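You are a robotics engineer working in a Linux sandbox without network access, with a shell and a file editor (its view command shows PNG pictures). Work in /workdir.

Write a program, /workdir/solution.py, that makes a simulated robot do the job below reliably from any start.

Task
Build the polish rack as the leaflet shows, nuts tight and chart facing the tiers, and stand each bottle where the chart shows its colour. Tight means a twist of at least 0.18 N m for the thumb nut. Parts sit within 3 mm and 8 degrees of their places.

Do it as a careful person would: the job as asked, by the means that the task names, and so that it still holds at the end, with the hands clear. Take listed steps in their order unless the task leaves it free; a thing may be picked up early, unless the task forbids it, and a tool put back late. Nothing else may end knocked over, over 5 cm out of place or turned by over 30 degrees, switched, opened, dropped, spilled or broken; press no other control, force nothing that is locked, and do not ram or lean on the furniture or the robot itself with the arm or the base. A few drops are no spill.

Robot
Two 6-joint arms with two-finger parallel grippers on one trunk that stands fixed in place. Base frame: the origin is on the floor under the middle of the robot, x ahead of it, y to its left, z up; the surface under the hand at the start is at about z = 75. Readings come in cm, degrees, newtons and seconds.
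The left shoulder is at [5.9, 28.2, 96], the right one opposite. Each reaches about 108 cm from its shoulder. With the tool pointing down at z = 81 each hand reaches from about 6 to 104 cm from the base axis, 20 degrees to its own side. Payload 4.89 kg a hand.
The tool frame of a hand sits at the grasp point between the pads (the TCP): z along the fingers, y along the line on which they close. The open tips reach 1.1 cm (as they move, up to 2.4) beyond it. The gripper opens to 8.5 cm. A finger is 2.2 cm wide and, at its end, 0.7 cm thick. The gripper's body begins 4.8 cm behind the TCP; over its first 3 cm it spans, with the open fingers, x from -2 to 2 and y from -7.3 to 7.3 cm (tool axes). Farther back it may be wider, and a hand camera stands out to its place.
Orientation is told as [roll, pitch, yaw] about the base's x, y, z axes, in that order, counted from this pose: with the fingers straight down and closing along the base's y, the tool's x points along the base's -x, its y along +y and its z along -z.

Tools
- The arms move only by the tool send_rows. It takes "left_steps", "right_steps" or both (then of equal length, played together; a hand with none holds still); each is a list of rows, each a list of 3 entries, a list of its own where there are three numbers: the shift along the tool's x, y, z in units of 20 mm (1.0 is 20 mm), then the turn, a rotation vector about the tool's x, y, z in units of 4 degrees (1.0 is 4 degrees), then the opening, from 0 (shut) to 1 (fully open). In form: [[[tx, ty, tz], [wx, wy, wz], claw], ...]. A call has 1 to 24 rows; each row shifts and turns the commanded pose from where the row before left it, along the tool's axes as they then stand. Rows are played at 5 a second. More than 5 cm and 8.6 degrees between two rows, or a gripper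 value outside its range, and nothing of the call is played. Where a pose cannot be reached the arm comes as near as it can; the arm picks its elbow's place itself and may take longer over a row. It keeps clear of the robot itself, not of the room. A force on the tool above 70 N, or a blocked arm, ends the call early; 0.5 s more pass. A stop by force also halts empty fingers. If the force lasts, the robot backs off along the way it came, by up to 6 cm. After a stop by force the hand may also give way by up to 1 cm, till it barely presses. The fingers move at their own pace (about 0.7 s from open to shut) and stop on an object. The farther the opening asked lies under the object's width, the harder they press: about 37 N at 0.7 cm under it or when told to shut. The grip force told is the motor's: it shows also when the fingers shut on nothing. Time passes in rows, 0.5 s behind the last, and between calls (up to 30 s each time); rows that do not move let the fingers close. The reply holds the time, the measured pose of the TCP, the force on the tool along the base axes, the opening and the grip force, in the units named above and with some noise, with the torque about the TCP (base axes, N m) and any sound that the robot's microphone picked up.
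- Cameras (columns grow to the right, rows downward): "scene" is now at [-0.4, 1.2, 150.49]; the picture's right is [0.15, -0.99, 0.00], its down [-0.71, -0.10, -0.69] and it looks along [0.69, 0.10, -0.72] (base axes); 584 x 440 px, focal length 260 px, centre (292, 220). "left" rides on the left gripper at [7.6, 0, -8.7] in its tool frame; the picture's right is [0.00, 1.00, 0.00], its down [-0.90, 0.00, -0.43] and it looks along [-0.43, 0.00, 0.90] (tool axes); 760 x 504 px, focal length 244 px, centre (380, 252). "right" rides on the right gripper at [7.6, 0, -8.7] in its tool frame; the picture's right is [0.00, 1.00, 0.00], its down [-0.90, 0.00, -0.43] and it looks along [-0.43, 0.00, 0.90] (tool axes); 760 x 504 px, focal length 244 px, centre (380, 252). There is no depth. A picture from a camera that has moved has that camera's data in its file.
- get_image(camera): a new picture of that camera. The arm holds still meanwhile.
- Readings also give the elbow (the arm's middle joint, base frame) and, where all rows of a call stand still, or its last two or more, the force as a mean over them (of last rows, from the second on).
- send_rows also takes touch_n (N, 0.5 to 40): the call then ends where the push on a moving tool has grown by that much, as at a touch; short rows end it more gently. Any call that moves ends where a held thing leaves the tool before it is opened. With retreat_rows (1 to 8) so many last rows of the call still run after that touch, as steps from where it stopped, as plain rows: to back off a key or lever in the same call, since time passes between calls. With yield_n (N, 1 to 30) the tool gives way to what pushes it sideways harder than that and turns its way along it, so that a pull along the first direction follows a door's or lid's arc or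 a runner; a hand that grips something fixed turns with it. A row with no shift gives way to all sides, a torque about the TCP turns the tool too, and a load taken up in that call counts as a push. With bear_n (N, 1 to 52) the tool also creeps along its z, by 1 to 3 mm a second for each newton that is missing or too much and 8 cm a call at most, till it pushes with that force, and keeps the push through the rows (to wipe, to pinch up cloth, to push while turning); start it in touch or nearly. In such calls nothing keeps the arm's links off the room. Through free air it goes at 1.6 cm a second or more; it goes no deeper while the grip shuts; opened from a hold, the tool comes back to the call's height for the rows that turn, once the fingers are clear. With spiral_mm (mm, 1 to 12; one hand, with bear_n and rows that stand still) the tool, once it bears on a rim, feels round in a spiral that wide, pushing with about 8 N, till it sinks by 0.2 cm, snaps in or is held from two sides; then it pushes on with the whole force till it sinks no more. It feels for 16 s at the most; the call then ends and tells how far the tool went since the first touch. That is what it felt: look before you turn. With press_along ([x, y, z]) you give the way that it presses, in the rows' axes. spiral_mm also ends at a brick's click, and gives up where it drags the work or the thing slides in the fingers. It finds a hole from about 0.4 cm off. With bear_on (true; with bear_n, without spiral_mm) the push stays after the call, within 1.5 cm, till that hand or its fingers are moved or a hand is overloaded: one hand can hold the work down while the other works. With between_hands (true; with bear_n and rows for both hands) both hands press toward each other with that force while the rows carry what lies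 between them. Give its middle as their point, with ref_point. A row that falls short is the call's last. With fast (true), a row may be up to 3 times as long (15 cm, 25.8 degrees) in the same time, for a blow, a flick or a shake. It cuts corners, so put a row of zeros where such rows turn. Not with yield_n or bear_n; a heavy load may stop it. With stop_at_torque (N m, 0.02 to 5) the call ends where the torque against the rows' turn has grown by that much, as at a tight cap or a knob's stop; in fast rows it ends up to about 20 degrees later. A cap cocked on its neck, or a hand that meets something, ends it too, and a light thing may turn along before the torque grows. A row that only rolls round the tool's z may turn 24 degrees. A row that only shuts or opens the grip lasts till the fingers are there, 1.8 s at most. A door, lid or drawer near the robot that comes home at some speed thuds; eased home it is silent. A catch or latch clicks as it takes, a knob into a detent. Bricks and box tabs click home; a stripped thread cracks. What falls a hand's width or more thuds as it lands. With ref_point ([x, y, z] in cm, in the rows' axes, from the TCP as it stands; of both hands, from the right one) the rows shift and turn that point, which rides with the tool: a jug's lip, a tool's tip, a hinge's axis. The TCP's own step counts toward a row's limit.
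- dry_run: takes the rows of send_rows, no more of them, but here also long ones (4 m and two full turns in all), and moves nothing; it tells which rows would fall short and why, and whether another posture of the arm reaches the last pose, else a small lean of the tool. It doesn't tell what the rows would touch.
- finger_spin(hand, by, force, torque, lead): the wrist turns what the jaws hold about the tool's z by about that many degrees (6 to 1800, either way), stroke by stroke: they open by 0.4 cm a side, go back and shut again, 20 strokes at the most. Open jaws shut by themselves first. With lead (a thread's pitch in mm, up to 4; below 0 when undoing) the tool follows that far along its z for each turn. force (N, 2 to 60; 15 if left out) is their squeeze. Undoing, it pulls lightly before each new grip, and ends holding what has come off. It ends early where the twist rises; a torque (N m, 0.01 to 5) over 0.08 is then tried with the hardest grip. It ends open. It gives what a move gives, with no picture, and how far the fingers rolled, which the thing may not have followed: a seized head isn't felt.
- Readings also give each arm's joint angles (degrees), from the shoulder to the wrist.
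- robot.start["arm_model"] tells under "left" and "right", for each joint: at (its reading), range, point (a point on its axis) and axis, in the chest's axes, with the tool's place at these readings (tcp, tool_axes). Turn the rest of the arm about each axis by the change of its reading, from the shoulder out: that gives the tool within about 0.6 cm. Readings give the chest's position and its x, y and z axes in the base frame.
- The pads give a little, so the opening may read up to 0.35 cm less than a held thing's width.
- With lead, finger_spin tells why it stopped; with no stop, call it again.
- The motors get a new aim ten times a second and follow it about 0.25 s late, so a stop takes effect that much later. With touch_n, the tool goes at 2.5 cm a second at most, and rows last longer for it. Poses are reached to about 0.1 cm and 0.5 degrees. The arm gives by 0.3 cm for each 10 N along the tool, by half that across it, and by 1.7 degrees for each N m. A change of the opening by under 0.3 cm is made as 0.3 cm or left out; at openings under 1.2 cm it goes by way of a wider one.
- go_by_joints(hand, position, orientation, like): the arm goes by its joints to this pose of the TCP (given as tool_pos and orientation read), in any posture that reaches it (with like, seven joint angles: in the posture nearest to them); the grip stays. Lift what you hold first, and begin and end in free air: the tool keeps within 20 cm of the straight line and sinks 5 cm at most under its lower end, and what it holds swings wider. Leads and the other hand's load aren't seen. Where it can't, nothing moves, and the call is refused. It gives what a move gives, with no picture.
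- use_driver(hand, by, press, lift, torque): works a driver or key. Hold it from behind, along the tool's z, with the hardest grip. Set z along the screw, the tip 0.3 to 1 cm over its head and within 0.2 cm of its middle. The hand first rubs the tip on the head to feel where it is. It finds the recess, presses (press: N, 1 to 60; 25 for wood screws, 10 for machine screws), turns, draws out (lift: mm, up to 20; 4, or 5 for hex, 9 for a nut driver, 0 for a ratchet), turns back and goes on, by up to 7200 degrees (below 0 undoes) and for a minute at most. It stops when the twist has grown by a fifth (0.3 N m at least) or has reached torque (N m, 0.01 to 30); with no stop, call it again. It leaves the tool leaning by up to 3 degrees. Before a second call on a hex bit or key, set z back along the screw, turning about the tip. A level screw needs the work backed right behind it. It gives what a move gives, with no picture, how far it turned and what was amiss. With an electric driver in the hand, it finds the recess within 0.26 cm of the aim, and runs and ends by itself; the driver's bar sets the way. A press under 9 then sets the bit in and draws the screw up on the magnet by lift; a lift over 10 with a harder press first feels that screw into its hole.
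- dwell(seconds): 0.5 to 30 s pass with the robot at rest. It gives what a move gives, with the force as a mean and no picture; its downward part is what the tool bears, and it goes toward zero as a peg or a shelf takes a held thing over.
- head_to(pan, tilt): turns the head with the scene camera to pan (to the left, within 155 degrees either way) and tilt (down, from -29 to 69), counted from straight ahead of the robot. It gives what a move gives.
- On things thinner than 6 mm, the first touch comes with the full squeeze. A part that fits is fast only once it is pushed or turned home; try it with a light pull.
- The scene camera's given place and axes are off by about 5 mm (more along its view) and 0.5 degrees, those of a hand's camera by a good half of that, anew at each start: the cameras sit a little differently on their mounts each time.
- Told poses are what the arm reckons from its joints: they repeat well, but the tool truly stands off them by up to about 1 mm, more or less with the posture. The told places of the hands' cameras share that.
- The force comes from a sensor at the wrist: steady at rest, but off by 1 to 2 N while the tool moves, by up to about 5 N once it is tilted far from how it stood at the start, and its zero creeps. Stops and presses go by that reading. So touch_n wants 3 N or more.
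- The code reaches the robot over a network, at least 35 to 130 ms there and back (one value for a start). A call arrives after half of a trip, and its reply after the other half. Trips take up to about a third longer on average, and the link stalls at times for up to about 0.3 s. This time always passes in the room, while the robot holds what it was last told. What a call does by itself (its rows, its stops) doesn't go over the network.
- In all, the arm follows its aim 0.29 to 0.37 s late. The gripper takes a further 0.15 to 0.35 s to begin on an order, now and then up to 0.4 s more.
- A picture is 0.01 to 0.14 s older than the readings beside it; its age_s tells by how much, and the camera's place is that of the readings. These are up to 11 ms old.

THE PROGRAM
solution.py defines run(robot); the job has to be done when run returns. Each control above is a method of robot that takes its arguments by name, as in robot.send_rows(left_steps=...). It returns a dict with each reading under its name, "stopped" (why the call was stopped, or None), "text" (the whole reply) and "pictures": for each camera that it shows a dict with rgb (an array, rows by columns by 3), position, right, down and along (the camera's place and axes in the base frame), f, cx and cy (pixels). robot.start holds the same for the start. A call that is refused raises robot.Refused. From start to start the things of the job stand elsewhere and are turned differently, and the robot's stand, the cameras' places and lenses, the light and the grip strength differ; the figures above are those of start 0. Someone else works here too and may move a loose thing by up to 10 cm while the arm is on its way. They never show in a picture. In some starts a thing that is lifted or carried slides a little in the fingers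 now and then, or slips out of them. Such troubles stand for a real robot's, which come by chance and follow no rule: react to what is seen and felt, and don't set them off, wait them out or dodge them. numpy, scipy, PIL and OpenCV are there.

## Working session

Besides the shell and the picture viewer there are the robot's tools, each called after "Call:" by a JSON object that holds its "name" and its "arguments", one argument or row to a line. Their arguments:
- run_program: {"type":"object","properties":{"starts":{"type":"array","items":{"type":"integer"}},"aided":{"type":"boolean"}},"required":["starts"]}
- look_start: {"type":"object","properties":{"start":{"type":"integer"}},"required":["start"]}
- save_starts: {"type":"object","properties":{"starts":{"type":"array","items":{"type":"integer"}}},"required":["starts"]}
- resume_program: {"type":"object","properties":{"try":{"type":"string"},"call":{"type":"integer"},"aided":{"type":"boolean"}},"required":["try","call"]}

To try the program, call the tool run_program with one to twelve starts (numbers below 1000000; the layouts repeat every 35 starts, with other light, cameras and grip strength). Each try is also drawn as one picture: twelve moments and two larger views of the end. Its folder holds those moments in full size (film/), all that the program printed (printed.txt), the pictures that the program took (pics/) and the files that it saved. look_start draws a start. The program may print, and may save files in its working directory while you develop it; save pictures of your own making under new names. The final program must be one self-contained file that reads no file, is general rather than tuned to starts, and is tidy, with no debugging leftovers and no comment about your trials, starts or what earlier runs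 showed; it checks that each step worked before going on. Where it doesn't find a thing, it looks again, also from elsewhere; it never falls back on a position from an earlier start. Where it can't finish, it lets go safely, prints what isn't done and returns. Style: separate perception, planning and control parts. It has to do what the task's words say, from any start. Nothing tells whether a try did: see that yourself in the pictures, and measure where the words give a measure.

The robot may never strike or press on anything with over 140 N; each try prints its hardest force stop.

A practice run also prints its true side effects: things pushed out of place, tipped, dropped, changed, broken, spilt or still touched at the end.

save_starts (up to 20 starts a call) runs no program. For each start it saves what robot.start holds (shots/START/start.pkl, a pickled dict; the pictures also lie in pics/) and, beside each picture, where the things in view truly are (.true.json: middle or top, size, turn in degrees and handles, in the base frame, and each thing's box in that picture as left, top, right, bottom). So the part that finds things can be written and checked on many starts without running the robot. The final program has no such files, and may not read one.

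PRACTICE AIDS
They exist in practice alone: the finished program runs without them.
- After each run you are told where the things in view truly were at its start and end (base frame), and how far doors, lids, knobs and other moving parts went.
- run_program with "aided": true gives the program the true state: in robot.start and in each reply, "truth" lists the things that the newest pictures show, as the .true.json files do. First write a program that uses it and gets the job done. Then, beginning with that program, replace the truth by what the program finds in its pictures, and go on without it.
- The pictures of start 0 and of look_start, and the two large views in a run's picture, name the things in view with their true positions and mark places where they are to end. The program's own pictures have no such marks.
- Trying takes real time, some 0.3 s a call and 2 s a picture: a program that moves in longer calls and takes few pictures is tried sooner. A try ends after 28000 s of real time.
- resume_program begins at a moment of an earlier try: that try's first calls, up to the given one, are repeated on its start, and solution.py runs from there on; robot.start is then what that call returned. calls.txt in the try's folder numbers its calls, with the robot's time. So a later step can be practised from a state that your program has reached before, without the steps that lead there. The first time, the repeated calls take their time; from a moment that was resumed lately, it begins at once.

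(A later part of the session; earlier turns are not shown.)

```bash
cd /workdir && cat dev/p4_find.py
```

```text
# =============================================================================
# Perception: finding the parts
# =============================================================================

class Area:
    """A grid of places on the table; rows run along x and columns along y."""

    def __init__(self, centre, half_x, half_y, step=0.25):
        self.centre, self.half, self.step = np.array(centre[:2], float), np.array([half_x, half_y], float), step
        self.xs, self.ys = (middle + step * np.arange(-int(half / step), int(half / step) + 1)
                            for middle, half in zip(self.centre, self.half))

    def points(self, z):
        return np.stack(np.broadcast_arrays(self.xs[:, None], self.ys[None, :], z), axis=-1).astype(np.float32)

    def grown(self, margin):
        return Area(self.centre, *(self.half + margin), self.step)


def material_shares(views, points, groups):
    """For each group of materials, the share of the views that show one of them at each point."""
    member = np.array([[name in group for group in groups] for name in MATERIALS], np.float32)
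    total, weight = 0.0, 0.5
    for view in views:
        pixels, depth = view.project(points)
        shown = (view.sample(pixels, view.open, cv2.INTER_NEAREST) > 0) & (depth > 3)
        nearness = shown * np.minimum(1600 / ((points - view.eye) ** 2).sum(axis=-1), 1).astype(np.float32)
        total = total + member[view.sample(pixels, view.materials, cv2.INTER_NEAREST)] * nearness[..., None]
        weight = weight + nearness
    return np.moveaxis(total / weight[..., None], -1, 0)


def edge_field(views, area, z):
    """How strongly the views agree on an edge at each place of a level plane.

    The layers are the brightness slope (2), the direction of level edges as a
    double angle (2), and the evidence of an upright edge (1).
    """
    points = area.points(z)
    total, weight = np.zeros((*points.shape[:2], 5), np.float32), np.full(points.shape[:2], 0.5, np.float32)
    for view in views:
        pixels, depth = view.project(points)
        flat = cv2.GaussianBlur(view.sample(pixels, view.log_rgb), None, 0.8)
        along_x, along_y = (cv2.Sobel(flat, -1, *order, scale=1 / 8) for order in ((0, 1), (1, 0)))
        xx, yy, xy = ((first * second).mean(axis=2) for first, second in
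                      ((along_x, along_x), (along_y, along_y), (along_x, along_y)))
        energy = xx + yy + 0.02 ** 2
        cosine, sine = (xx - yy) / energy, 2 * xy / energy
        offset = points - view.eye.astype(np.float32)
        squared = (offset ** 2).sum(axis=2)
        upright = -((offset[..., 0] ** 2 - offset[..., 1] ** 2) * cosine + 2 * offset[..., 0] * offset[..., 1] * sine)
        layers = [along_x.mean(axis=2) / np.sqrt(energy), along_y.mean(axis=2) / np.sqrt(energy), cosine, sine,
                  upright / (squared - 0.97 * offset[..., 2] ** 2)]
        shown = cv2.erode(view.sample(pixels, view.open, cv2.INTER_NEAREST), np.ones((5, 5))) * (depth > 3)
        sharpness = shown * np.minimum(view.focal * np.abs(offset[..., 2]) / squared / 5, 1) ** 2
        total += np.stack(layers, axis=-1) * sharpness[..., None]
        weight += sharpness
    return cv2.GaussianBlur(total / weight[..., None], None, 1.0)


def edge_template(shape, rest):
    """The edges of a resting part that show from above: places, normals in the plane, and their kind."""
    item, eye = Item(shape, rest), 1000 * Z + 0.1 * X
    own_eye = transform(inverse(rest), eye)
    edges = np.concatenate([shape.edges, *(lathe_outline(*lathe, own_eye) for lathe in shape.lathes)])
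    points, vectors = transform(rest, edges[:, 0]), edges[:, 1:6] @ rest[:3, :3].T
    upright = np.abs(vectors[:, 0, 2]) > 0.95
    on_top = (vectors[:, 2, 2] > 0.9) | (vectors[:, 4, 2] > 0.9) | ~vectors[:, 2].any(axis=1)
    level = (np.abs(vectors[:, 0, 2]) < 0.2) & on_top & ~hidden_by(item, eye, points + 0.1 * Z, -0.03)
    upright &= np.abs(points[:, 2] % 1.5 - 0.75) < 0.2
    points[upright, 2] = points[upright, 2] // 1.5 * 1.5 + 0.75
    normals = unit(np.cross(Z, vectors[:, 0]))
    normals *= np.where((normals * vectors[:, 1]).sum(axis=1) < 0, -1, 1)[:, None]
    signed = (edges[:, 6, 0] > 0) & (vectors[:, 2, 2] > 0.9)
    keep = level | upright
    return points[keep], normals[keep], signed[keep], upright[keep]


def likely_poses(shape, rest, views, area, count, yaws):
    """The places and turns of a resting part at which most of its edges meet edges in the views."""
    points, normals, signed, upright = edge_template(shape, rest)
    reach = int(np.linalg.norm(points[:, :2], axis=1).max() / area.step) + 2
    wide = area.grown(reach * area.step + 1e-6)
    levels = np.round(points[:, 2] / 0.3) * 0.3
    fields = {z: [np.ascontiguousarray(layer) for layer in np.moveaxis(edge_field(views, wide, z), -1, 0)]
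              for z in set(levels)}
    inside = transform(rest, shape.core)
    inside[:, 2] = inside[:, 2].round(1)
    fills = {z: material_shares(views, wide.points(z), [shape.materials])[0] for z in set(inside[:, 2])}
    rows, columns = len(area.xs), len(area.ys)
    best, best_yaw = np.full((rows, columns), -1e9, np.float32), np.zeros((rows, columns))
    for yaw in yaws:
        cells = np.round(transform(turn(Z, yaw), points)[:, :2] / area.step).astype(int) + reach
        angles = np.arctan2(normals[:, 1], normals[:, 0]) + np.radians(yaw)
        factors = np.column_stack([signed * np.cos(angles), signed * np.sin(angles),
                                   ~signed * np.cos(2 * angles), ~signed * np.sin(2 * angles), np.zeros(len(angles))])
        factors[upright] = 0, 0, 0, 0, 2
        score = np.zeros((rows, columns), np.float32)
        for (row, column), z, weights in zip(cells, levels, factors):
            for layer in np.flatnonzero(np.abs(weights) > 0.1):
                cv2.scaleAdd(fields[z][layer][row:row + rows, column:column + columns], weights[layer], score, score)
        cells = np.round(transform(turn(Z, yaw), inside)[:, :2] / area.step).astype(int) + reach
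        fill = sum(fills[z][row:row + rows, column:column + columns] for (row, column), z in zip(cells, inside[:, 2]))
        score *= (fill / len(inside)) ** 2
        best_yaw[score > best] = yaw
        best = np.maximum(best, score)
    peaks = np.argwhere(best == ndimage.maximum_filter(best, size=int(2.5 / area.step)))
    peaks = sorted(peaks, key=lambda peak: -best[tuple(peak)])[:count]
    return [(best[row, column] / len(points), level_pose((area.xs[row], area.ys[column], 0), best_yaw[row, column]) @ rest)
            for row, column in peaks]


def balance_colours(views, area):
    """Sets each camera's tone of the table from what its views show in the area."""
    points = area.points(TABLE_Z)[::4, ::4].reshape(-1, 3)
    for mount in {view.mount for view in views}:
        samples = [view.sample(view.project(points)[0], view.log_rgb)[view.shows(points)]
                   for view in views if view.mount is mount]
        mount.table_tone = np.median(tone_of(np.concatenate(samples)), axis=0)


@functools.cache
def bottle_probes():
    """Points inside a bottle and points around it, about its middle, with their weights."""
    def shell(gap):
        return np.concatenate([ring_points(np.interp(z, *np.transpose(BOTTLE_PROFILE)) + gap, z, 6)
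                               for z in (0.5, 1.7, 2.9, 4.6, 5.6, 6.7)])
    inner = shell(-0.45)
    outer = np.concatenate([shell(0.8), ring_points(0.7, -0.9, 4), ring_points(0.5, BOTTLE_HEIGHT + 0.9, 4)])
    weights = np.r_[np.full(len(inner), 1 / len(inner)), np.full(len(outer), -1 / len(outer))]
    return np.concatenate([inner, outer]) - Z * BOTTLE_HEIGHT / 2, weights


def bottle_in_votes(votes, corner, step, seed):
    """The bottle pose near the seed that holds most of a colour's votes, and how well it does so."""
    probes, weights = bottle_probes()
    turns = [np.eye(4)] + [turn(heading(yaw), tilt) for tilt in (35, 55, 75, 92) for yaw in range(0, 360, 20)]
    poses = np.array([shift(*(seed + offset)) @ turned
                      for offset in itertools.product((-1.2, 0, 1.2), repeat=3) for turned in turns])
    for size in (0.6, 0.6, 0.4, 0.3, 0.2, 0.2, 0.1, 0.1):
        cells = (poses[:, :3, :3] @ probes.T + poses[:, :3, 3:] - corner[:, None]) / step
        scores = ndimage.map_coordinates(votes, cells.swapaxes(0, 1), order=1) @ weights
        best = poses[scores.argmax()]
        poses = np.array([best @ pose_from_step(size * np.array([*change, 0]) * (1, 1, 1, 0.3, 0.3, 0))
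                          for change in itertools.product((-1, 0, 1), repeat=5)])
    return scores.max(), best @ shift(z=-BOTTLE_HEIGHT / 2)


def likely_bottles(colours, views, area):
    """For each colour, the bottle poses that fit its patches in the views best."""
    step = 0.6
    coarse = Area(area.centre, *area.half, step)
    points = np.stack([coarse.points(z) for z in TABLE_Z + step * np.arange(0.5, 32)], axis=2)
    for shares in material_shares(views, points, [[colour] for colour in colours]):
        votes = shares ** 2
        blobs = ndimage.gaussian_filter(votes, 1.5, mode="constant") - ndimage.uniform_filter(votes, (11, 11, 3))
        peaks = np.argwhere((blobs == ndimage.maximum_filter(blobs, size=7)) & (blobs > 0.04))
        peaks = sorted(peaks, key=lambda peak: -blobs[tuple(peak)])[:8]
        found = [bottle_in_votes(votes, points[0, 0, 0], step, points[tuple(peak)]) for peak in peaks]
        yield sorted(found, key=lambda entry: -entry[0])[:4]


def nearest_views(item, views, count=5):
    core = transform(item.pose, item.shape.core)
    showing = [view for view in views if view.shows(core).mean() > 0.4]
    return sorted(showing, key=lambda view: np.linalg.norm(view.eye - item.middle))[:count]


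def material_match(item, views, blockers):
    """The share of the item's core that shows its material; None where too little of it is in view."""
    core = transform(item.pose, item.shape.core)
    wanted = [MATERIALS.index(name) for name in item.materials]
    matches = []
    for view in views:
        seen = view.shows(core)
        for other in blockers:
            if other is not item and other.shape not in (TRAY, LEAFLET):
                seen &= ~hidden_by(other, view.eye, core, 0.1)
        matches.extend(np.isin(view.sample(view.project(core[seen])[0], view.materials, cv2.INTER_NEAREST), wanted))
    return float(np.mean(matches)) if len(matches) >= len(core) / 2 else None


def lowest_z(item):
    return item.points[:, 2].min()


def upright_frame(item):
    """The frame, in the item's axes, that has the directions of the base frame."""
    return inverse(item.pose) @ shift(*item.middle)


def resting_heights(item, known):
    """The heights of the surfaces on which the item could be resting."""
    heights = [TABLE_Z, TRAY_Z] + [HOLDER_Z - TONGUE_DEPTH] * (item.shape is SIDE)
    return heights + [other.place[2] for other in known if other.shape is BASE and gap_to(other, item.points) < 0.8]


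def refine(item, views, blockers):
    """Fits a roughly placed item; it is taken to lie flat on a surface unless the views say otherwise."""
    views, blockers = nearest_views(item, views), [other for other in blockers if other is not item]
    free = Item(item.shape, item.pose)
    if item.shape is not BOTTLE:
        fit([free], views, [freedom_about(upright_frame(item), LEVEL)], (8, 6, 4, 3), blockers)
    fit([free], views, [FREE], (6, 4, 3, 3, 2, 2), blockers)
    item.pose, item.support = free.pose, free.support
    axes = [Z] if item.shape is BOTTLE else [X, Y, Z, -X, -Y, -Z]
    up = max((free.pose[:3, :3] @ axis for axis in axes), key=lambda direction: direction[2])
    lean = angle_between(up, Z)
    if lean > (20 if item.shape is NUT else 10):
        return
    level = Item(item.shape, shift(*free.middle) @ turn(np.cross(up, Z), lean) @ shift(*-free.middle) @ free.pose)
    rises = [z - lowest_z(level) for z in resting_heights(level, blockers) if abs(z - lowest_z(level)) < 0.75]
    trials = [Item(item.shape, raised(level.pose, rise)) for rise in rises] or [level]
    for trial in trials:
        fit([trial], views, [freedom_about(upright_frame(trial), FLAT if rises else LEVEL)], FINE, blockers)
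    best = max(trials, key=lambda trial: trial.support)
    if best.support > free.support - 0.1:
        item.pose, item.support = best.pose, best.support


def overlaps(item, others):
    solid = [other for other in others if other is not item and other.shape is not LEAFLET]
    return clearance(transform(item.pose, item.shape.core), solid) < 0


def credit(item, views, known):
    """How sure it is, from 0 to 1, that the item is where it has been fitted."""
    if lowest_z(item) < TABLE_Z - 0.7 or overlaps(item, known):
        return 0.0
    if lowest_z(item) > TRAY_Z + 1.2 and clearance(item.points, [other for other in known if other is not item]) > 0.8:
        return 0.0
    return item.support * (material_match(item, nearest_views(item, views), known) or 0.0)


def sighting(item, view, known):
    """How well, from 0 to 1, one view shows the item just where it is thought to be; None if it is out of view."""
    match = material_match(item, [view], known)
    if match is None or len(visible_edges(view, item, known)[0]) < 20:
        return None
    trial = Item(item.shape, item.pose)
    fit([trial], [view], [freedom(0.1, 0.1, 0.1, 1, 1, 1)], FINE, [other for other in known if other is not item])
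    return trial.support * match * (np.linalg.norm(trial.middle - item.middle) < 0.5)


HALF_TURN, FULL_TURN = np.arange(0, 180, 3), np.arange(0, 360, 4)
RESTS = {
    BASE: [(shift(z=TABLE_Z + BASE_HEIGHT), HALF_TURN)],
    SIDE: [(shift(z=HOLDER_Z), FULL_TURN)],
    TIER: [(shift(z=z), HALF_TURN) for z in (TRAY_Z, TABLE_Z)],
    CHART: [(shift(z=z), HALF_TURN) for z in (TRAY_Z, TABLE_Z)],
    NUT: [(shift(z=z), [0]) for z in (TRAY_Z, TABLE_Z)],
}
LEAST_CREDIT = 0.25


def find_parts(shape, rests, count, views, area, known):
    """Up to so many parts of a shape in the area, other than the known ones."""
    guesses = [guess for rest, yaws in rests for guess in likely_poses(shape, rest, views, area, count + 5, yaws)]
    guesses = [(score, Item(shape, pose)) for score, pose in sorted(guesses, key=lambda guess: -guess[0])]
    guesses = [(score, item) for score, item in guesses if score > 0 and not overlaps(item, known)][:2 * count + 3]
    for _, item in guesses:
        refine(item, views, known)
        if shape is CHART:
            face_print(item, views, known)
    found = []
    for _ in range(count):
        rated = [(score, credit(item, views, [*known, *found]), item) for score, item in guesses if item not in found]
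        rated = [(np.sqrt(score) * sureness, item) for score, sureness, item in rated if sureness >= LEAST_CREDIT]
        if rated:
            found.append(max(rated, key=lambda entry: entry[0])[1])
    return found


def find_bottles(colours, views, area, known):
    """The bottles of these colours that stand, lean or lie in the area."""
    rivals = [[Item(BOTTLE, pose, colour) for _, pose in poses]
              for colour, poses in zip(colours, likely_bottles(colours, views, area))]
    found = []
    for candidates in filter(None, rivals):
        others = [*known, *(rival[0] for rival in rivals if rival and rival is not candidates)]
        candidates += [Item(BOTTLE, candidates[0].pose @ END_OVER_END, candidates[0].colour)]
        for item in candidates:
            item.pose = raised(item.pose, max(0, TABLE_Z - lowest_z(item)))
            refine(item, views, others)
        credits = [credit(item, views, others) for item in candidates]
        candidates.insert(0, candidates[int(np.argmax(credits))])
        if max(credits) >= LEAST_CREDIT:
            found.append(candidates[0])
    return found


END_OVER_END = shift(z=BOTTLE_HEIGHT - 1) @ turn(X, 180)


def find_tray(load, views):
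    """The tray, warmer in tone than the table, under those of the items that stand at its height; else None."""
    marks = [item.middle for item in load if abs(lowest_z(item) - TRAY_Z) < 0.3]
    if not marks:
        return None
    area = Area(np.mean(marks, axis=0), 26, 30)
    points = area.points(TRAY_Z)
    tones = np.array([tone_of(view.sample(view.project(points)[0], view.log_rgb)) - view.mount.table_tone for view in views])
    hidden = [~view.shows(points) | (np.linalg.norm(points - view.eye, axis=-1) > 55) for view in views]
    warmth = np.ma.median(np.ma.array(tones[..., 0] - tones[..., 1], mask=hidden), axis=0).filled(0).astype(np.float32)
    rim = np.array([row for row in TRAY.edges])
    best = (0.04, None)
    for yaw in HALF_TURN:
        inner, outer = (np.round(transform(turn(Z, yaw), rim[:, 0] + gap * unit(rim[:, 2]))[:, :2] / area.step).astype(int)
                        for gap in (0.4, -0.4))
        for_centres = np.stack(np.meshgrid(np.arange(-28, 29), np.arange(-44, 45), indexing="ij"), axis=-1)
        cells = for_centres.reshape(-1, 1, 2) + np.array(warmth.shape) // 2
        steps = np.clip(warmth[tuple((cells + inner).T)] - warmth[tuple((cells + outer).T)], -0.05, 0.12).mean(axis=0)
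        row, column = cells[steps.argmax(), 0]
        best = max(best, (steps.max(), level_pose(points[row, column], yaw)), key=lambda entry: entry[0])
    return None if best[1] is None else Item(TRAY, best[1])


def dot_votes(chart, views, blockers):
    """For each dot of the chart (rows from the bottom, columns from the left), how many pixels show each paint."""
    votes = np.zeros((len(DOT_HEIGHTS), len(DOT_YS), len(MATERIALS)))
    for view in views:
        if (unit(view.eye - chart.middle) @ chart.pose[:3, 0]) > -0.3:
            continue
        for (row, z), (column, y) in itertools.product(enumerate(DOT_HEIGHTS), enumerate(DOT_YS)):
            points = transform(chart.pose, (-PANEL_HALF[0], y, z) + ring_points(0.35, 0, 8)[:, ::-1])
            seen = view.shows(points)
            for other in blockers:
                if other is not chart:
                    seen &= ~hidden_by(other, view.eye, points, 0.2)
            np.add.at(votes[row, column], view.sample(view.project(points[seen])[0], view.materials, cv2.INTER_NEAREST), 1)
    return votes[..., :len(PAINTS)]


def face_print(chart, views, blockers):
    """Turns the chart's pose round if its print shows on the other face."""
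    turned = Item(CHART, chart.pose @ turn(Z, 180))
    if dot_votes(turned, views, blockers).sum() > dot_votes(chart, views, blockers).sum():
        chart.pose = turned.pose
        refine(chart, views, blockers)


def read_chart(chart, views, blockers):
    """The chart's colours in rows from the bottom and columns from the left; None unless all are plain to see."""
    votes = dot_votes(chart, views, blockers).reshape(len(PAINTS), -1)
    dots, paints = linear_sum_assignment(votes, maximize=True)
    if (votes[dots, paints] < np.maximum(6, 0.5 * votes.sum(axis=1))).any():
        return None
    return np.array(list(PAINTS))[paints].reshape(len(DOT_HEIGHTS), -1).tolist()


def textured_points(views):
    """Places of picture features that are found in two views."""
    sift = cv2.SIFT_create(3000, contrastThreshold=0.02)
    features = [(view, *sift.detectAndCompute(view.rgb.mean(axis=2).astype(np.uint8), view.open)) for view in views]
    points = [np.zeros((0, 3))]
    for (first, spots, looks), (second, other_spots, other_looks) in itertools.combinations(features, 2):
        if min(len(spots), len(other_spots)) < 2:
            continue
        pairs = [best for best, next_best in cv2.BFMatcher().knnMatch(looks, other_looks, k=2)
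                 if best.distance < 0.85 * next_best.distance]
        rays = first.rays(np.reshape([spots[pair.queryIdx].pt for pair in pairs], (-1, 2)))
        other_rays = second.rays(np.reshape([other_spots[pair.trainIdx].pt for pair in pairs], (-1, 2)))
        normals, baseline = np.cross(rays, other_rays), second.eye - first.eye
        spread = (normals ** 2).sum(axis=1) + 1e-9
        ranges = (np.cross(baseline, other_rays) * normals).sum(axis=1) / spread
        meet = (np.abs(unit(normals) @ baseline) < 0.4) & (spread > 0.03) & (ranges > 5) & (ranges < 70)
        points.append(first.eye + ranges[meet, None] * rays[meet])
    return np.concatenate(points)


def find_leaflet(views):
    """The leaflet as the leaning plane that holds most picture features; None if there is no such plane."""
    points = textured_points(views)
    points = points[(points[:, 2] > TABLE_Z + 2) & (points[:, 2] < TABLE_Z + 35)]
    if len(points) < 40:
        return None
    groups = []
    for yaw, lean in itertools.product(range(-60, 61, 3), range(15, 46, 3)):
        depths = points @ (turn(Z, yaw) @ turn(Y, lean))[:3, 0]
        near = np.abs(depths[:, None] - depths[None, ::5]) < 0.6
        groups.append(near[:, near.sum(axis=0).argmax()])
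    points = points[max(groups, key=np.sum)]
    if len(points) < 40:
        return None
    middle = points.mean(axis=0)
    normal = np.linalg.svd(points - middle, full_matrices=False)[2][2]
    pose = pose_along(middle, Z - normal * normal[2], normal * np.sign(normal[0]))
    across = np.percentile(transform(inverse(pose), points)[:, 1], (3, 97)).mean()
    return Item(LEAFLET, pose @ shift(0, across, (TABLE_Z - middle[2]) / pose[2, 2]))


def calibrate(mount, views, base, parts):
    """Finds how a camera sits on its mount, from its views of the base, which lies on the table, and of other parts."""
    views = [view for view in views if view.mount is mount]
    flat = level_pose((*base.place[:2], TABLE_Z + BASE_HEIGHT), yaw_of(base.pose))
    sightings = []
    for view in nearest_views(base, views, len(views)):
        seen = Item(BASE, flat)
        fit([seen], [view], [FLAT], (12, *COARSE_TO_FINE))
        if seen.support > 0.7:
            sightings.append((view, view.project(transform(seen.pose, BASE.core))[0]))

    def base_pose(steps):
        return flat @ level_pose((steps[6], steps[7], 0), steps[8])

    def misses(steps):
        mount.error = pose_from_step(steps[:6])
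        core = transform(base_pose(steps), BASE.core)
        return np.concatenate([np.sqrt(MOUNT_FREEDOM) @ steps[:6] / 4, steps[6:] / 4,
                               *((view.project(core)[0] - pixels).ravel() for view, pixels in sightings)])

    steps = least_squares(misses, np.zeros(9), loss="soft_l1").x
    mount.error = pose_from_step(steps[:6])
    marks = [Item(BASE, base_pose(steps)), *(Item(part.shape, part.pose) for part in parts)]
    fit(marks, views, [FLAT] + [freedom(1, 1, 1, 2, 2, 3)] * len(parts), (5, *FINE), mount=mount)


def fit_held(item, view, known):
    """Fits a part that lies between the pads; it may have slid along them or swung about their closing line."""
    pads = inverse(item.pose) @ view.tool @ shift(z=1.2)
    others = [other for other in known if other is not item]
    firm = Item(item.shape, item.pose)
    fit([firm], [view], [freedom_about(pads, freedom(0.1, 0.05, 0.01, 0.1, 0.1, 0.2))], blockers=others)
    trials = [Item(item.shape, item.pose)]
    if firm.support < 0.7:
        trials = [Item(item.shape, raised(item.pose @ pads @ turn(Y, swing) @ inverse(pads), -sag))
                  for sag, swing in itertools.product((0, 0.6, 1.2), (0, -7, 7, -15, 15))]
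    for trial in trials:
        fit([trial], [view], [freedom_about(pads, freedom(0.4, 0.05, 0.4, 0.1, 4, 0.2))], blockers=others)
    loose = max(trials, key=lambda trial: trial.support)
    best = loose if loose.support > firm.support + 0.06 else firm
    item.pose, item.support = best.pose, best.support


@functools.cache
def rack_shape(parts):
    """One shape for the parts, each given with its place in the base's axes."""
    rack = Shape("rack", ("wood", "brass", "white"))
    rack.core = np.concatenate([shape.core + place for shape, place in parts])
    for shape, place in parts:
        edges = shape.edges.copy()
        edges[:, 0] += place
        rack.edges = np.concatenate([rack.edges, edges])
        rack.boxes += [(low + place, high + place) for low, high in shape.boxes]
        rack.lathes += [(centre + np.multiply(place, (1, 1, 0)), profile + (place[2], 0)) for centre, profile in shape.lathes]
    return rack


class Scene:
    """What is known of the things on the table."""

    PART_COUNTS = {TIER: 3, CHART: 1, SIDE: 2, NUT: 2}

    def __init__(self):
        self.items = []

    def of_shape(self, shape):
        return [item for item in self.items if item.shape is shape]

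    def loose(self, shape, colour=""):
        return [item for item in self.of_shape(shape) if item.seat is None and item.colour == colour]

    def without(self, *left_out):
        return [item for item in self.items if item not in left_out]

    @property
    def base(self):
        return self.of_shape(BASE)[0]

    @property
    def built(self):
        return [item for item in self.items if item.seat is not None]

    @property
    def frame(self):
        """The built parts that make up the rack's outline."""
        return [item for item in self.built if item.shape not in (NUT, BOTTLE)]

    @property
    def lacking_colours(self):
        return [colour for colour in PAINTS if colour not in [item.colour for item in self.items]]

    def lacking(self, shape):
        return len(self.lacking_colours) if shape is BOTTLE else self.PART_COUNTS[shape] - len(self.of_shape(shape))

    def find_lacking(self, views, area, shapes=(TIER, CHART, SIDE, BOTTLE, NUT)):
        """Looks in the area for what is not known yet; returns whether nothing of these shapes lacks any more."""
        for shape in filter(self.lacking, shapes):
            if shape is BOTTLE:
                self.items += find_bottles(self.lacking_colours, views, area, self.items)
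            else:
                self.items += find_parts(shape, RESTS[shape], self.lacking(shape), views, area, self.items)
        return not any(map(self.lacking, shapes))

    def confirm(self, item, views):
        """Fits the item near where it was; returns whether the views, and above all the last one, show it there."""
        refine(item, views, self.items)
        last = sighting(item, views[-1], self.items)
        return credit(item, views, self.items) >= LEAST_CREDIT and (last is None or last >= LEAST_CREDIT)

    def unseen(self, views, built=False):
        """The parts, loose or built in, that the views ought to show in their places but do not."""
        missed = []
        for item in self.items:
            if item.shape not in (BASE, TRAY, LEAFLET) and (item.seat is not None) == built:
                near = [view for view in views if np.linalg.norm(view.eye - item.middle) < 45]
                ratings = [rating for view in near if (rating := sighting(item, view, self.items)) is not None]
                if ratings and max(ratings) < 0.2:
                    missed.append(item)
        return missed

    def forget_unseen(self, views):
        self.items = self.without(*self.unseen(views))

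    def on_base(self):
        """The loose bottles that lie on the base or reach over it."""
        return [item for item in self.of_shape(BOTTLE) if item.seat is None
                and (np.abs(transform(inverse(self.base.pose), item.points)[:, :2]) < np.subtract(BASE_HALF, 0.3)).all(axis=1).any()]

    def rack(self):
        return Item(rack_shape(tuple((item.shape, tuple(place_of(item.seat))) for item in self.frame)), self.base.pose)

    def put_rack(self, pose):
        for item in self.built:
            item.pose = pose @ item.seat

    def track_rack(self, views):
        """Fits the rack near where it was; returns whether it is there."""
        rack = self.rack()
        fit([rack], views, [freedom(z=0.1, roll=0.02, pitch=0.02)], blockers=self.without(*self.frame))
        if rack.support > 0.5:
            self.put_rack(rack.pose)
        return rack.support > 0.5

    def find_rack(self, views, area):
        """Looks for the rack anywhere in the area; returns whether it is found."""
        shape, yaws = self.rack().shape, HALF_TURN - 90 + yaw_of(self.base.pose)
        rests = [(shift(z=TABLE_Z + BASE_HEIGHT), yaws if len(self.frame) == 1 else FULL_TURN)]
        for rack in find_parts(shape, rests, 1, views, area, []):
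            self.put_rack(rack.pose)
            return True
        return False
```

```bash
cd /workdir && cat dev/p5_planning.py dev/p6_control.py
```

```text
# =============================================================================
# Planning
# =============================================================================

class Kinematics:
    """One arm's chain of joints, as the robot describes it."""

    def __init__(self, model, chest):
        self.moving = [index for index, (low, high) in enumerate(model["range"]) if high > low]
        self.rest = np.array(model["at"])[self.moving]
        self.limits = np.array(model["range"])[self.moving]
        self.points = transform(chest, np.array(model["point"])[self.moving])
        self.axes = unit(np.array(model["axis"])[self.moving] @ chest[:3, :3].T)
        self.tool = chest @ pose_from_axes(model["tcp"], *model["tool_axes"])

    def chain(self, joints):
        """The joints' points and axes, and the tool's pose."""
        turns = Rotation.from_rotvec(self.axes * np.radians(joints - self.rest)[:, None]).as_matrix()
        moved, points, axes = np.eye(4), [], []
        for point, axis, rotation in zip(self.points, self.axes, turns):
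            points.append(transform(moved, point))
            axes.append(moved[:3, :3] @ axis)
            link = shift(*(point - rotation @ point))
            link[:3, :3] = rotation
            moved = moved @ link
        return np.array(points), np.array(axes), moved @ self.tool

    def solve(self, pose, joints):
        """The joint angles near the given ones that reach the pose; None where there are none."""
        for _ in range(25):
            points, axes, tool = self.chain(joints)
            error = (step_between(tool, pose).reshape(2, 3) @ tool[:3, :3].T * [[1], [30]]).ravel()
            if np.abs(error).max() < 0.1:
                inside = (joints > self.limits[:, 0] + 3) & (joints < self.limits[:, 1] - 3)
                return joints if inside.all() else None
            jacobian = np.vstack([np.cross(axes, place_of(tool) - points).T, 30 * axes.T])
            step = np.degrees(np.linalg.solve(jacobian.T @ jacobian + np.eye(6), jacobian.T @ error))
            joints = joints + step / max(1, np.abs(step).max() / 25)
        return None

    def wrist_points(self, joints):
        """Points along the middle of the wrist and of the forearm's end."""
        points, axes, tool = self.chain(joints)
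        first, second = points[3], points[4]
        third = transform(tool, (0, 0, (second - place_of(tool)) @ tool[:3, 2]))
        forearm = first + 0.4 * (points[2] - first)
        return np.concatenate([np.linspace(start, end, 4) for start, end in
                               ((forearm, first), (first, second), (second, third))])


WRIST_RADIUS = 6.0
CARRY_Z = TRAY_Z + BOTTLE_HEIGHT + 2


def swept_points(poses, opening, load=None):
    """The points of a hand, and of its load, at these poses."""
    points = hand_points(round(opening, 1))
    if load is not None:
        points = np.concatenate([points, load])
    return np.concatenate([transform(pose, points) for pose in poses])


def hand_clearance(poses, opening, obstacles, load=None):
    """The least gap to the obstacles and the table for a hand, with the points of its load, at these poses."""
    swept = swept_points(poses, opening, load)
    return min(clearance(swept, obstacles), swept[:, 2].min() - TABLE_Z)


def lifted_clear(pose, opening, obstacles, load=None, gap=1.2):
    """The pose, raised as far as it takes to keep the gap to the obstacles."""
    while hand_clearance([pose], opening, obstacles, load) < gap:
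        pose = raised(pose, 1.0)
    return pose


def tool_pose(position, yaw, lean=(0, 0, 0)):
    """A hand that points down, is turned by yaw and then leant by a rotation vector in radians."""
    return pose_from_step(np.r_[position, lean]) @ turn(Z, yaw) @ POINTING_DOWN


def yaw_and_lean(pose):
    back = -pose[:3, 2]
    lean = unit(np.cross(Z, back)) * np.radians(angle_between(Z, back))
    return yaw_of(pose_from_step(np.r_[0, 0, 0, -lean]) @ pose @ POINTING_DOWN), lean


def line_between(start, end, long_way=False, spacing=4.0, turning=7.5):
    """The poses along a straight move, without the start."""
    (first_yaw, first_lean), (last_yaw, last_lean) = yaw_and_lean(start), yaw_and_lean(end)
    swing = wrapped(last_yaw - first_yaw)
    if long_way:
        swing -= 360 * np.sign(swing)
    degrees = np.hypot(swing, np.degrees(np.linalg.norm(last_lean - first_lean)))
    count = int(max(1, np.ceil(distance(start, end) / spacing), np.ceil(degrees / turning)))
    return [tool_pose(place_of(start) + share * (place_of(end) - place_of(start)), first_yaw + share * swing,
                      first_lean + share * (last_lean - first_lean)) for share in np.arange(1, count + 1) / count]


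def joints_after(kinematics, joints, path, obstacles=()):
    """The joint angles at the path's end; None if the arm cannot follow it or its wrist would touch something."""
    for pose in [*path[3::4], path[-1]]:
        joints = kinematics.solve(pose, joints)
        if joints is None:
            return None
        wrist = kinematics.wrist_points(joints)
        if min(clearance(wrist, obstacles, WRIST_RADIUS + 1), wrist[:, 2].min() - TABLE_Z) < WRIST_RADIUS:
            return None
    return joints


def can_reach(kinematics, joints, start, goal, obstacles=()):
    """Whether the arm can turn to the goal one way round or the other and stand there."""
    for long_way in (False, True):
        end = joints_after(kinematics, joints, line_between(start, goal, long_way))
        if end is not None:
            return joints_after(kinematics, end, [goal], obstacles) is not None
    return False


def plan_route(kinematics, joints, start, goal, opening, obstacles, load=None):
    """The lowest route that keeps clear of the obstacles, as its way up and the rest; None if there is none."""
    short = np.linalg.norm((place_of(goal) - place_of(start))[:2]) < 10 and turn_between(start, goal) < 30
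    margin = min(2.0, *(hand_clearance([pose], opening, obstacles, load) - 0.2 for pose in (start, goal)))
    lower, higher = sorted((start[2, 3], goal[2, 3]))
    for height in (lower, *np.arange(lower + 3, higher, 3), *np.arange(higher, higher + 30, 2.5)):
        over_start, over_goal = (raised(pose, max(0.0, height - pose[2, 3])) for pose in (start, goal))
        up = [*line_between(start, over_start), over_start] if distance(start, over_start) > 0.01 else []
        down = [over_goal, *line_between(over_goal, goal)] if distance(goal, over_goal) > 0.01 else []
        for long_way in (False, True):
            swept = swept_points(line_between(over_start, over_goal, long_way, spacing=1.5, turning=6.0), opening, load)
            direct = short and height == lower and not long_way
            if swept[:, 2].min() < (TABLE_Z + margin if direct else CARRY_Z):
                break
            rest = line_between(over_start, over_goal, long_way) + down
            if clearance(swept, obstacles) < (margin if direct else 2.5):
                break
            if joints_after(kinematics, joints, up + rest, obstacles) is not None:
                return up, rest
    return None


@dataclass(frozen=True, eq=False)
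class Grasp:
    """The tool's pose in a part's axes, the part's width there, and the opening with which the hand comes."""
    tool: np.ndarray
    width: float
    opening: float
    cost: float


def grasp_at(tips, turned, width, opening, cost=0.0):
    """A grasp with the finger tips at a point; the hand comes from above and closes along y before it is turned."""
    return Grasp(shift(*tips) @ turned @ shift(z=tip_reach(width)) @ POINTING_DOWN, width, opening, cost)


def bottle_grasps():
    """Grasps on the cap or the body, along the bottle or aslant; a lean below zero is toward the camera."""
    leans = {-12: 0.0, 0: 0.05, 12: 0.2, -25: 0.3, 25: 0.4, -45: 0.6, -60: 0.8, 45: 0.9, 60: 1.0, -75: 1.2, 75: 1.3,
             -90: 1.6}
    for lean, cost in leans.items():
        sine, cosine = np.sin(np.radians(abs(lean))), np.cos(np.radians(lean))
        for lowest, radius, beyond, spare, extra in ((4.4, CAP_RADIUS, 0.85, 1.5, 0.0), (4.4, CAP_RADIUS, 0.6, 0.8, 0.6),
                                                     (1.8, BOTTLE_RADIUS, 0.85, 1.0, 1.0)):
            aside = (beyond - 1.1 * cosine) * -np.sign(lean) * (abs(lean) > 30)
            yield grasp_at((aside, 0, lowest + 1.1 * sine), turn(Y, lean), 2 * radius, 2 * radius + spare, cost + extra)


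GRASPS = {
    SIDE: [grasp_at((2.0, 0, 5.2), turn(Z, yaw), SIDE_THICKNESS, 3.2, cost) for yaw, cost in ((0, 0.0), (180, 0.6))],
    TIER: [grasp_at((0, y, 0.45), turn(Z, 90), 2 * TIER_HALF[0], opening, cost)
           for y, opening, cost in ((0, 5.8, 0.0), (0, 5.0, 0.5), (4, 5.4, 1.0), (-4, 5.4, 1.0))],
    CHART: [grasp_at((0, 0, z), turn(Z, yaw), 2 * PANEL_HALF[0], 2.6, cost)
            for z, cost in ((6.2, 0.0), (8.0, 0.3)) for yaw in (90, -90)],
    NUT: [grasp_at((0, 0, 0.7), np.eye(4), 2.65, opening, cost) for opening, cost in ((4.0, 0.0), (3.4, 0.5))],
    BOTTLE: list(bottle_grasps()),
}
SPINS = {SIDE: [0], CHART: [0], TIER: [0, 180], NUT: range(0, 360, 15), BOTTLE: range(0, 360, 15)}
NUT_SWING = 45


def like_poses(shape, pose):
    """The poses in which a part looks and fits the same; a fallen bottle's come with a level y axis first."""
    if shape is BOTTLE and tilt_of(pose) > 10:
        pose = pose_along(place_of(pose), pose[:3, 2], Z)
    return [pose @ turn(Z, spin) for spin in SPINS[shape]]


def stance_gap(tools, opening, obstacles):
    """The least gap to the obstacles for a hand that comes straight down to these poses; trays are merely not entered."""
    low = swept_points(tools, opening)
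    over_floor = min(low[:, 2].min() - TABLE_Z, clearance(low, [item for item in obstacles if item.shape is TRAY]))
    if over_floor < 0.15:
        return over_floor - 0.15
    swept = np.concatenate([low + rise * Z for rise in (0.0, 1.5, 4.0)])
    return clearance(swept, [item for item in obstacles if item.shape is not TRAY], enough=2.0)


def best_stance(arm, poses, grasp, obstacles, least_gap, budget, swing=0):
    """The cost of the best of a part's poses for this grasp, and that pose; None if none is within the budget."""
    rated = []
    for pose in poses:
        tool = pose @ grasp.tool
        yaw, lean = yaw_and_lean(tool)
        rated.append((0.8 * (lean @ lean) + abs(yaw) / 600 + 3 * abs(tool[2, 1]), pose))
    best = None
    for cost, pose in sorted(rated, key=lambda entry: entry[0]):
        if cost >= budget or angle_between((pose @ grasp.tool)[:3, 2], -Z) > 68:
            continue
        tools = [pose @ turn(Z, angle) @ grasp.tool for angle in np.linspace(-swing, swing, swing // 9 + 1)]
        gap = stance_gap(tools, grasp.opening, obstacles)
        cost += 3 * np.exp(-2 * gap)
        if gap >= least_gap and cost < budget and all(
                can_reach(arm.kinematics, arm.joints, arm.aim, tool, obstacles) for tool in (tools[0], raised(tools[-1], 4))):
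            best, budget = (cost, pose), cost - 0.05
    return best


@dataclass
class Transfer:
    """How a part is taken from one pose to another."""
    grasp: Grasp
    start: np.ndarray
    goal: np.ndarray


def plan_transfer(arm, item, goals, obstacles, least_gap, swing=0):
    """The best way for the arm to bring the item to one of the goals; None if there is none."""
    starts = like_poses(item.shape, item.pose)
    goals = [pose for goal in goals for pose in like_poses(item.shape, goal)]
    best, budget = None, 14.0
    for grasp in sorted(GRASPS[item.shape], key=lambda grasp: grasp.cost):
        taking = best_stance(arm, starts, grasp, obstacles, least_gap, budget - grasp.cost)
        placing = taking and best_stance(arm, goals, grasp, obstacles, least_gap, budget - grasp.cost - taking[0], swing)
        if placing:
            best, budget = Transfer(grasp, taking[1], placing[1]), grasp.cost + taking[0] + placing[0] - 0.1
    return best


def free_spots(tray, obstacles, count=5):
    """The places on a tray that are farthest from other things."""
    solid = [item for item in obstacles if item.shape is not TRAY]
    grid = itertools.product(*(np.arange(2.5 - half, half - 2.4, 1.5) for half in TRAY_HALF))
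    spots = [(clearance(transform(tray.pose, [(x, y, 1.0)]), solid, enough=8.0), tray.pose @ shift(x, y)) for x, y in grid]
    chosen = []
    for room, spot in sorted(spots, key=lambda entry: -entry[0]):
        if room > 2.4 and len(chosen) < count and all(distance(spot, other) > 4 for other in chosen):
            chosen.append(spot)
    return chosen


def lookouts(centre, places, side="left"):
    """Hand poses for looking down from places (x, y, height, yaw) about a centre; mirrored for the right hand."""
    sign = 1 if side == "left" else -1
    return [tool_pose((centre[0] + x, centre[1] + sign * y, TABLE_Z + height), sign * yaw) for x, y, height, yaw in places]


# =============================================================================
# Control
# =============================================================================

class Setback(Exception):
    """A step did not come out as meant; it may be tried again."""


class Link:
    """The robot with its newest readings."""

    def __init__(self, robot):
        self.robot = robot
        self.readings = dict(robot.start)

    def call(self, name, **arguments):
        try:
            reply = getattr(self.robot, name)(**arguments)
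        except self.robot.Refused as refusal:
            raise Setback(f"the robot refused {name}: {refusal}") from refusal
        self.readings.update(reply)
        return reply


@dataclass
class Load:
    """A held part: its pose in the tool's axes, and the pose from which it was taken."""
    item: Item
    grasp: Grasp
    hold: np.ndarray
    origin: np.ndarray


class Arm:
    """One arm with its gripper and camera."""

    MOST_ROWS = 24
    SQUEEZE = 0.8

    def __init__(self, link, side):
        self.link, self.side = link, side
        chest = pose_from_axes(link.readings["chest position"], *link.readings["chest axes"])
        self.kinematics = Kinematics(link.readings["arm_model"][side], chest)
        self.mount = Mount()
        self.aim = self.pose
        self.asked_opening = min(self.opening, FULL_OPENING)
        self.load = None

    def reading(self, name):
        return np.array(self.link.readings[f"{self.side}_{name}"], float)

    @property
    def pose(self):
        pose = shift(*self.reading("tool_pos"))
        pose[:3, :3] = Rotation.from_euler("xyz", self.reading("orientation"), degrees=True).as_matrix()
        return pose @ POINTING_DOWN

    @property
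    def joints(self):
        return self.reading("joint angles")[self.kinematics.moving]

    @property
    def opening(self):
        return float(self.reading("gripper_width"))

    @property
    def twist(self):
        return float(self.reading("ft_torque")[2])

    @property
    def holds(self):
        return self.load is not None and -0.42 < self.opening - self.load.grasp.width < 1.5

    @property
    def load_points(self):
        return self.load and transform(self.load.hold, surface_points(self.load.item.shape))

    def look(self):
        return self.view_of(self.link.call("get_image", camera=self.side)["pictures"][self.side])

    def view_of(self, picture):
        return View(picture, self.mount, self.pose, self.opening)

    def follow(self, path, openings=None, **options):
        """Plays the path, with one opening or one for each pose; returns why it was stopped, or None."""
        openings = np.broadcast_to(self.asked_opening if openings is None else openings, len(path))
        for first in range(0, len(path), self.MOST_ROWS):
            part, asked = path[first:first + self.MOST_ROWS], openings[first:first + self.MOST_ROWS].clip(0, FULL_OPENING)
            steps = [step_between(before, after) for before, after in zip([self.aim, *part], part)]
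            rows = [[(step[:3] / 2).round(6).tolist(), (np.degrees(step[3:]) / 4).round(6).tolist(), float(share)]
                    for step, share in zip(steps, asked / FULL_OPENING)]
            stopped = self.link.call("send_rows", **{f"{self.side}_steps": rows}, **options)["stopped"]
            self.asked_opening = float(asked[-1])
            self.track_aim(part[-1], trusted=not stopped and "bear_n" not in options)
            if self.load:
                self.load.item.pose = self.pose @ self.load.hold
                if not self.holds:
                    raise Setback(f"the {self.load.item} has slipped out of the fingers")
            if stopped:
                return stopped
        return None

    def track_aim(self, expected, trusted):
        """Keeps track of the commanded pose, about which the measured one scatters."""
        near = distance(expected, self.pose) < 0.25 and turn_between(expected, self.pose) < 1.0
        share = 0.2 if trusted and near else 1.0
        self.aim = expected @ pose_from_step(share * step_between(expected, self.pose))

    def move(self, goal, spacing=4.0, **options):
        return self.follow(line_between(self.aim, goal, spacing=spacing), **options)

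    def rise(self, height, spacing=2.0):
        return self.move(raised(self.aim, height), spacing)

    def travel(self, goal, obstacles, opening=None):
        """Goes to the goal on a route that keeps clear of the obstacles."""
        obstacles = [item for item in obstacles if not self.load or item is not self.load.item]
        widest = min(max(self.opening, opening or 0), FULL_OPENING)
        route = plan_route(self.kinematics, self.joints, self.aim, goal, widest, obstacles, self.load_points)
        if route is None:
            raise Setback(f"the {self.side} hand has no clear way")
        up, rest = route
        stopped = self.follow(up + rest, [self.asked_opening] * len(up) + [opening or self.asked_opening] * len(rest))
        if stopped or distance(self.pose, goal) > 1.0 or turn_between(self.pose, goal) > 4:
            raise Setback(f"the {self.side} hand did not arrive: {stopped or 'it fell short'}")
        if opening and abs(self.opening - opening) > 0.3:
            self.set_opening(opening)

    def set_opening(self, opening):
        self.follow([self.aim], opening)

    def press_down(self, force, rows, **options):
        self.follow([self.aim] * rows, bear_n=force, press_along=(-Z @ self.aim[:3, :3]).tolist(), **options)

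    def take(self, item, grasp):
        """Goes straight down to the item, grips it and lifts it a little."""
        tool, above = item.pose @ grasp.tool, self.aim
        self.move(tool, spacing=1.0, touch_n=5)
        x, _, z, _, pitch, _ = step_between(tool, self.pose)
        if np.hypot(x, z) > 0.6:
            self.move(above, spacing=2.0)
            raise Setback(f"the fingers met something on their way to the {item}")
        self.set_opening(grasp.width - self.SQUEEZE)
        if not -0.42 < self.opening - grasp.width < 0.3:
            self.set_opening(grasp.opening)
            self.move(above, spacing=2.0)
            raise Setback(f"the fingers did not shut on the {item}")
        self.load = Load(item, grasp, inverse(grasp.tool @ pose_from_step([x, 0, z, 0, pitch, 0])), item.pose)
        self.rise(2.5, spacing=0.7)

    def height_over(self, pose):
        """How far the held part is above a pose."""
        return float(self.load.item.place[2] - pose[2, 3])

    def lower_to(self, pose, entry, beyond=0.15):
        """Brings the held part over the pose, to just above its entry, and lowers it till it touches."""
        tool = pose @ inverse(self.load.hold)
        self.move(raised(tool, entry + 0.6), spacing=1.0)
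        self.move(raised(tool, -beyond), spacing=0.25, touch_n=4)

    def insert(self, seat, entry, push):
        """Lowers the held part into its seat and pushes it home; returns whether it went all the way."""
        self.lower_to(seat, entry)
        if self.height_over(seat) > 0.45:
            self.press_down(max(push, 8), 3, spiral_mm=3)
        if push:
            self.press_down(push, 6)
        return self.height_over(seat) < 0.3

    def let_go(self, rise=7.0):
        opening = max(self.load.grasp.opening, self.opening + 0.8)
        self.load = None
        self.set_opening(opening)
        self.rise(rise)

    def start_nut(self, seat):
        """Sets the held nut on its stud and turns it to and fro till it drops on; returns whether it did."""
        self.lower_to(seat @ turn(Z, NUT_SWING), NUT_ON_STUD, beyond=-0.3)
        for direction in (-1, 1, -1):
            nut = self.aim @ self.load.hold
            self.follow([nut @ turn(Z, direction * angle) @ inverse(self.load.hold)
                         for angle in np.linspace(0, 2 * NUT_SWING, 13)[1:]], bear_n=4)
            if self.height_over(seat) < NUT_ON_STUD - 0.45:
                return True
        return False

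    def regrip(self, pose, width, squeeze):
        """Opens the fingers, rolls to the pose and shuts them again."""
        swing = step_between(self.aim, pose)[5]
        count = int(abs(np.degrees(swing)) // 23) + 1
        path = [self.aim @ pose_from_step([0, 0, 0, 0, 0, swing * share]) for share in np.arange(count + 1) / count]
        self.follow([*path, *line_between(path[-1], pose), pose], [width + 0.8] * (len(path) + 1) + [width - squeeze])

    def screw_down(self, middle, width):
        """Turns a nut down stroke by stroke, swinging about the middle pose, and tightens it; returns the twist."""
        idle_twists = []
        for _ in range(MOST_STROKES):
            start = middle @ turn(Z, -NUT_SWING)
            self.regrip(start, width, 0.4)
            if abs(self.opening - width) > 0.35:
                raise Setback("the nut is not between the fingers")
            idle_twists.append(self.twist)
            stroke = [self.aim @ turn(Z, angle) @ shift(z=THREAD_PITCH * angle / 360)
                      for angle in np.linspace(0, 2 * NUT_SWING, 10)[1:]]
            if self.follow(stroke, stop_at_torque=0.1):
                self.regrip(start, width, self.SQUEEZE)
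                twist = self.tighten(float(np.median(idle_twists)))
                if twist > LEAST_TWIST:
                    return twist
            middle = middle @ shift(z=THREAD_PITCH * 2 * NUT_SWING / 360)
        raise Setback("the nut does not come tight")

    def tighten(self, idle_twist):
        """Turns the gripped nut on in small steps till it is tight or the swing is used up; returns the twist."""
        twist, turned, strained = 0.0, 0.0, 0.0
        while twist < WANTED_TWIST and turned < 2 * NUT_SWING - 8 and strained < 24:
            step = float(np.clip((WANTED_TWIST - twist) / 0.025, 2.5, 8))
            turned, strained = turned + step, strained + step * (twist > 0.12)
            self.follow([self.aim @ turn(Z, step)] * 3)
            twist = self.twist - idle_twist
        return twist


NUT_ON_STUD = 1.3
MOST_STROKES = 45
WANTED_TWIST, LEAST_TWIST = 0.27, 0.22
```

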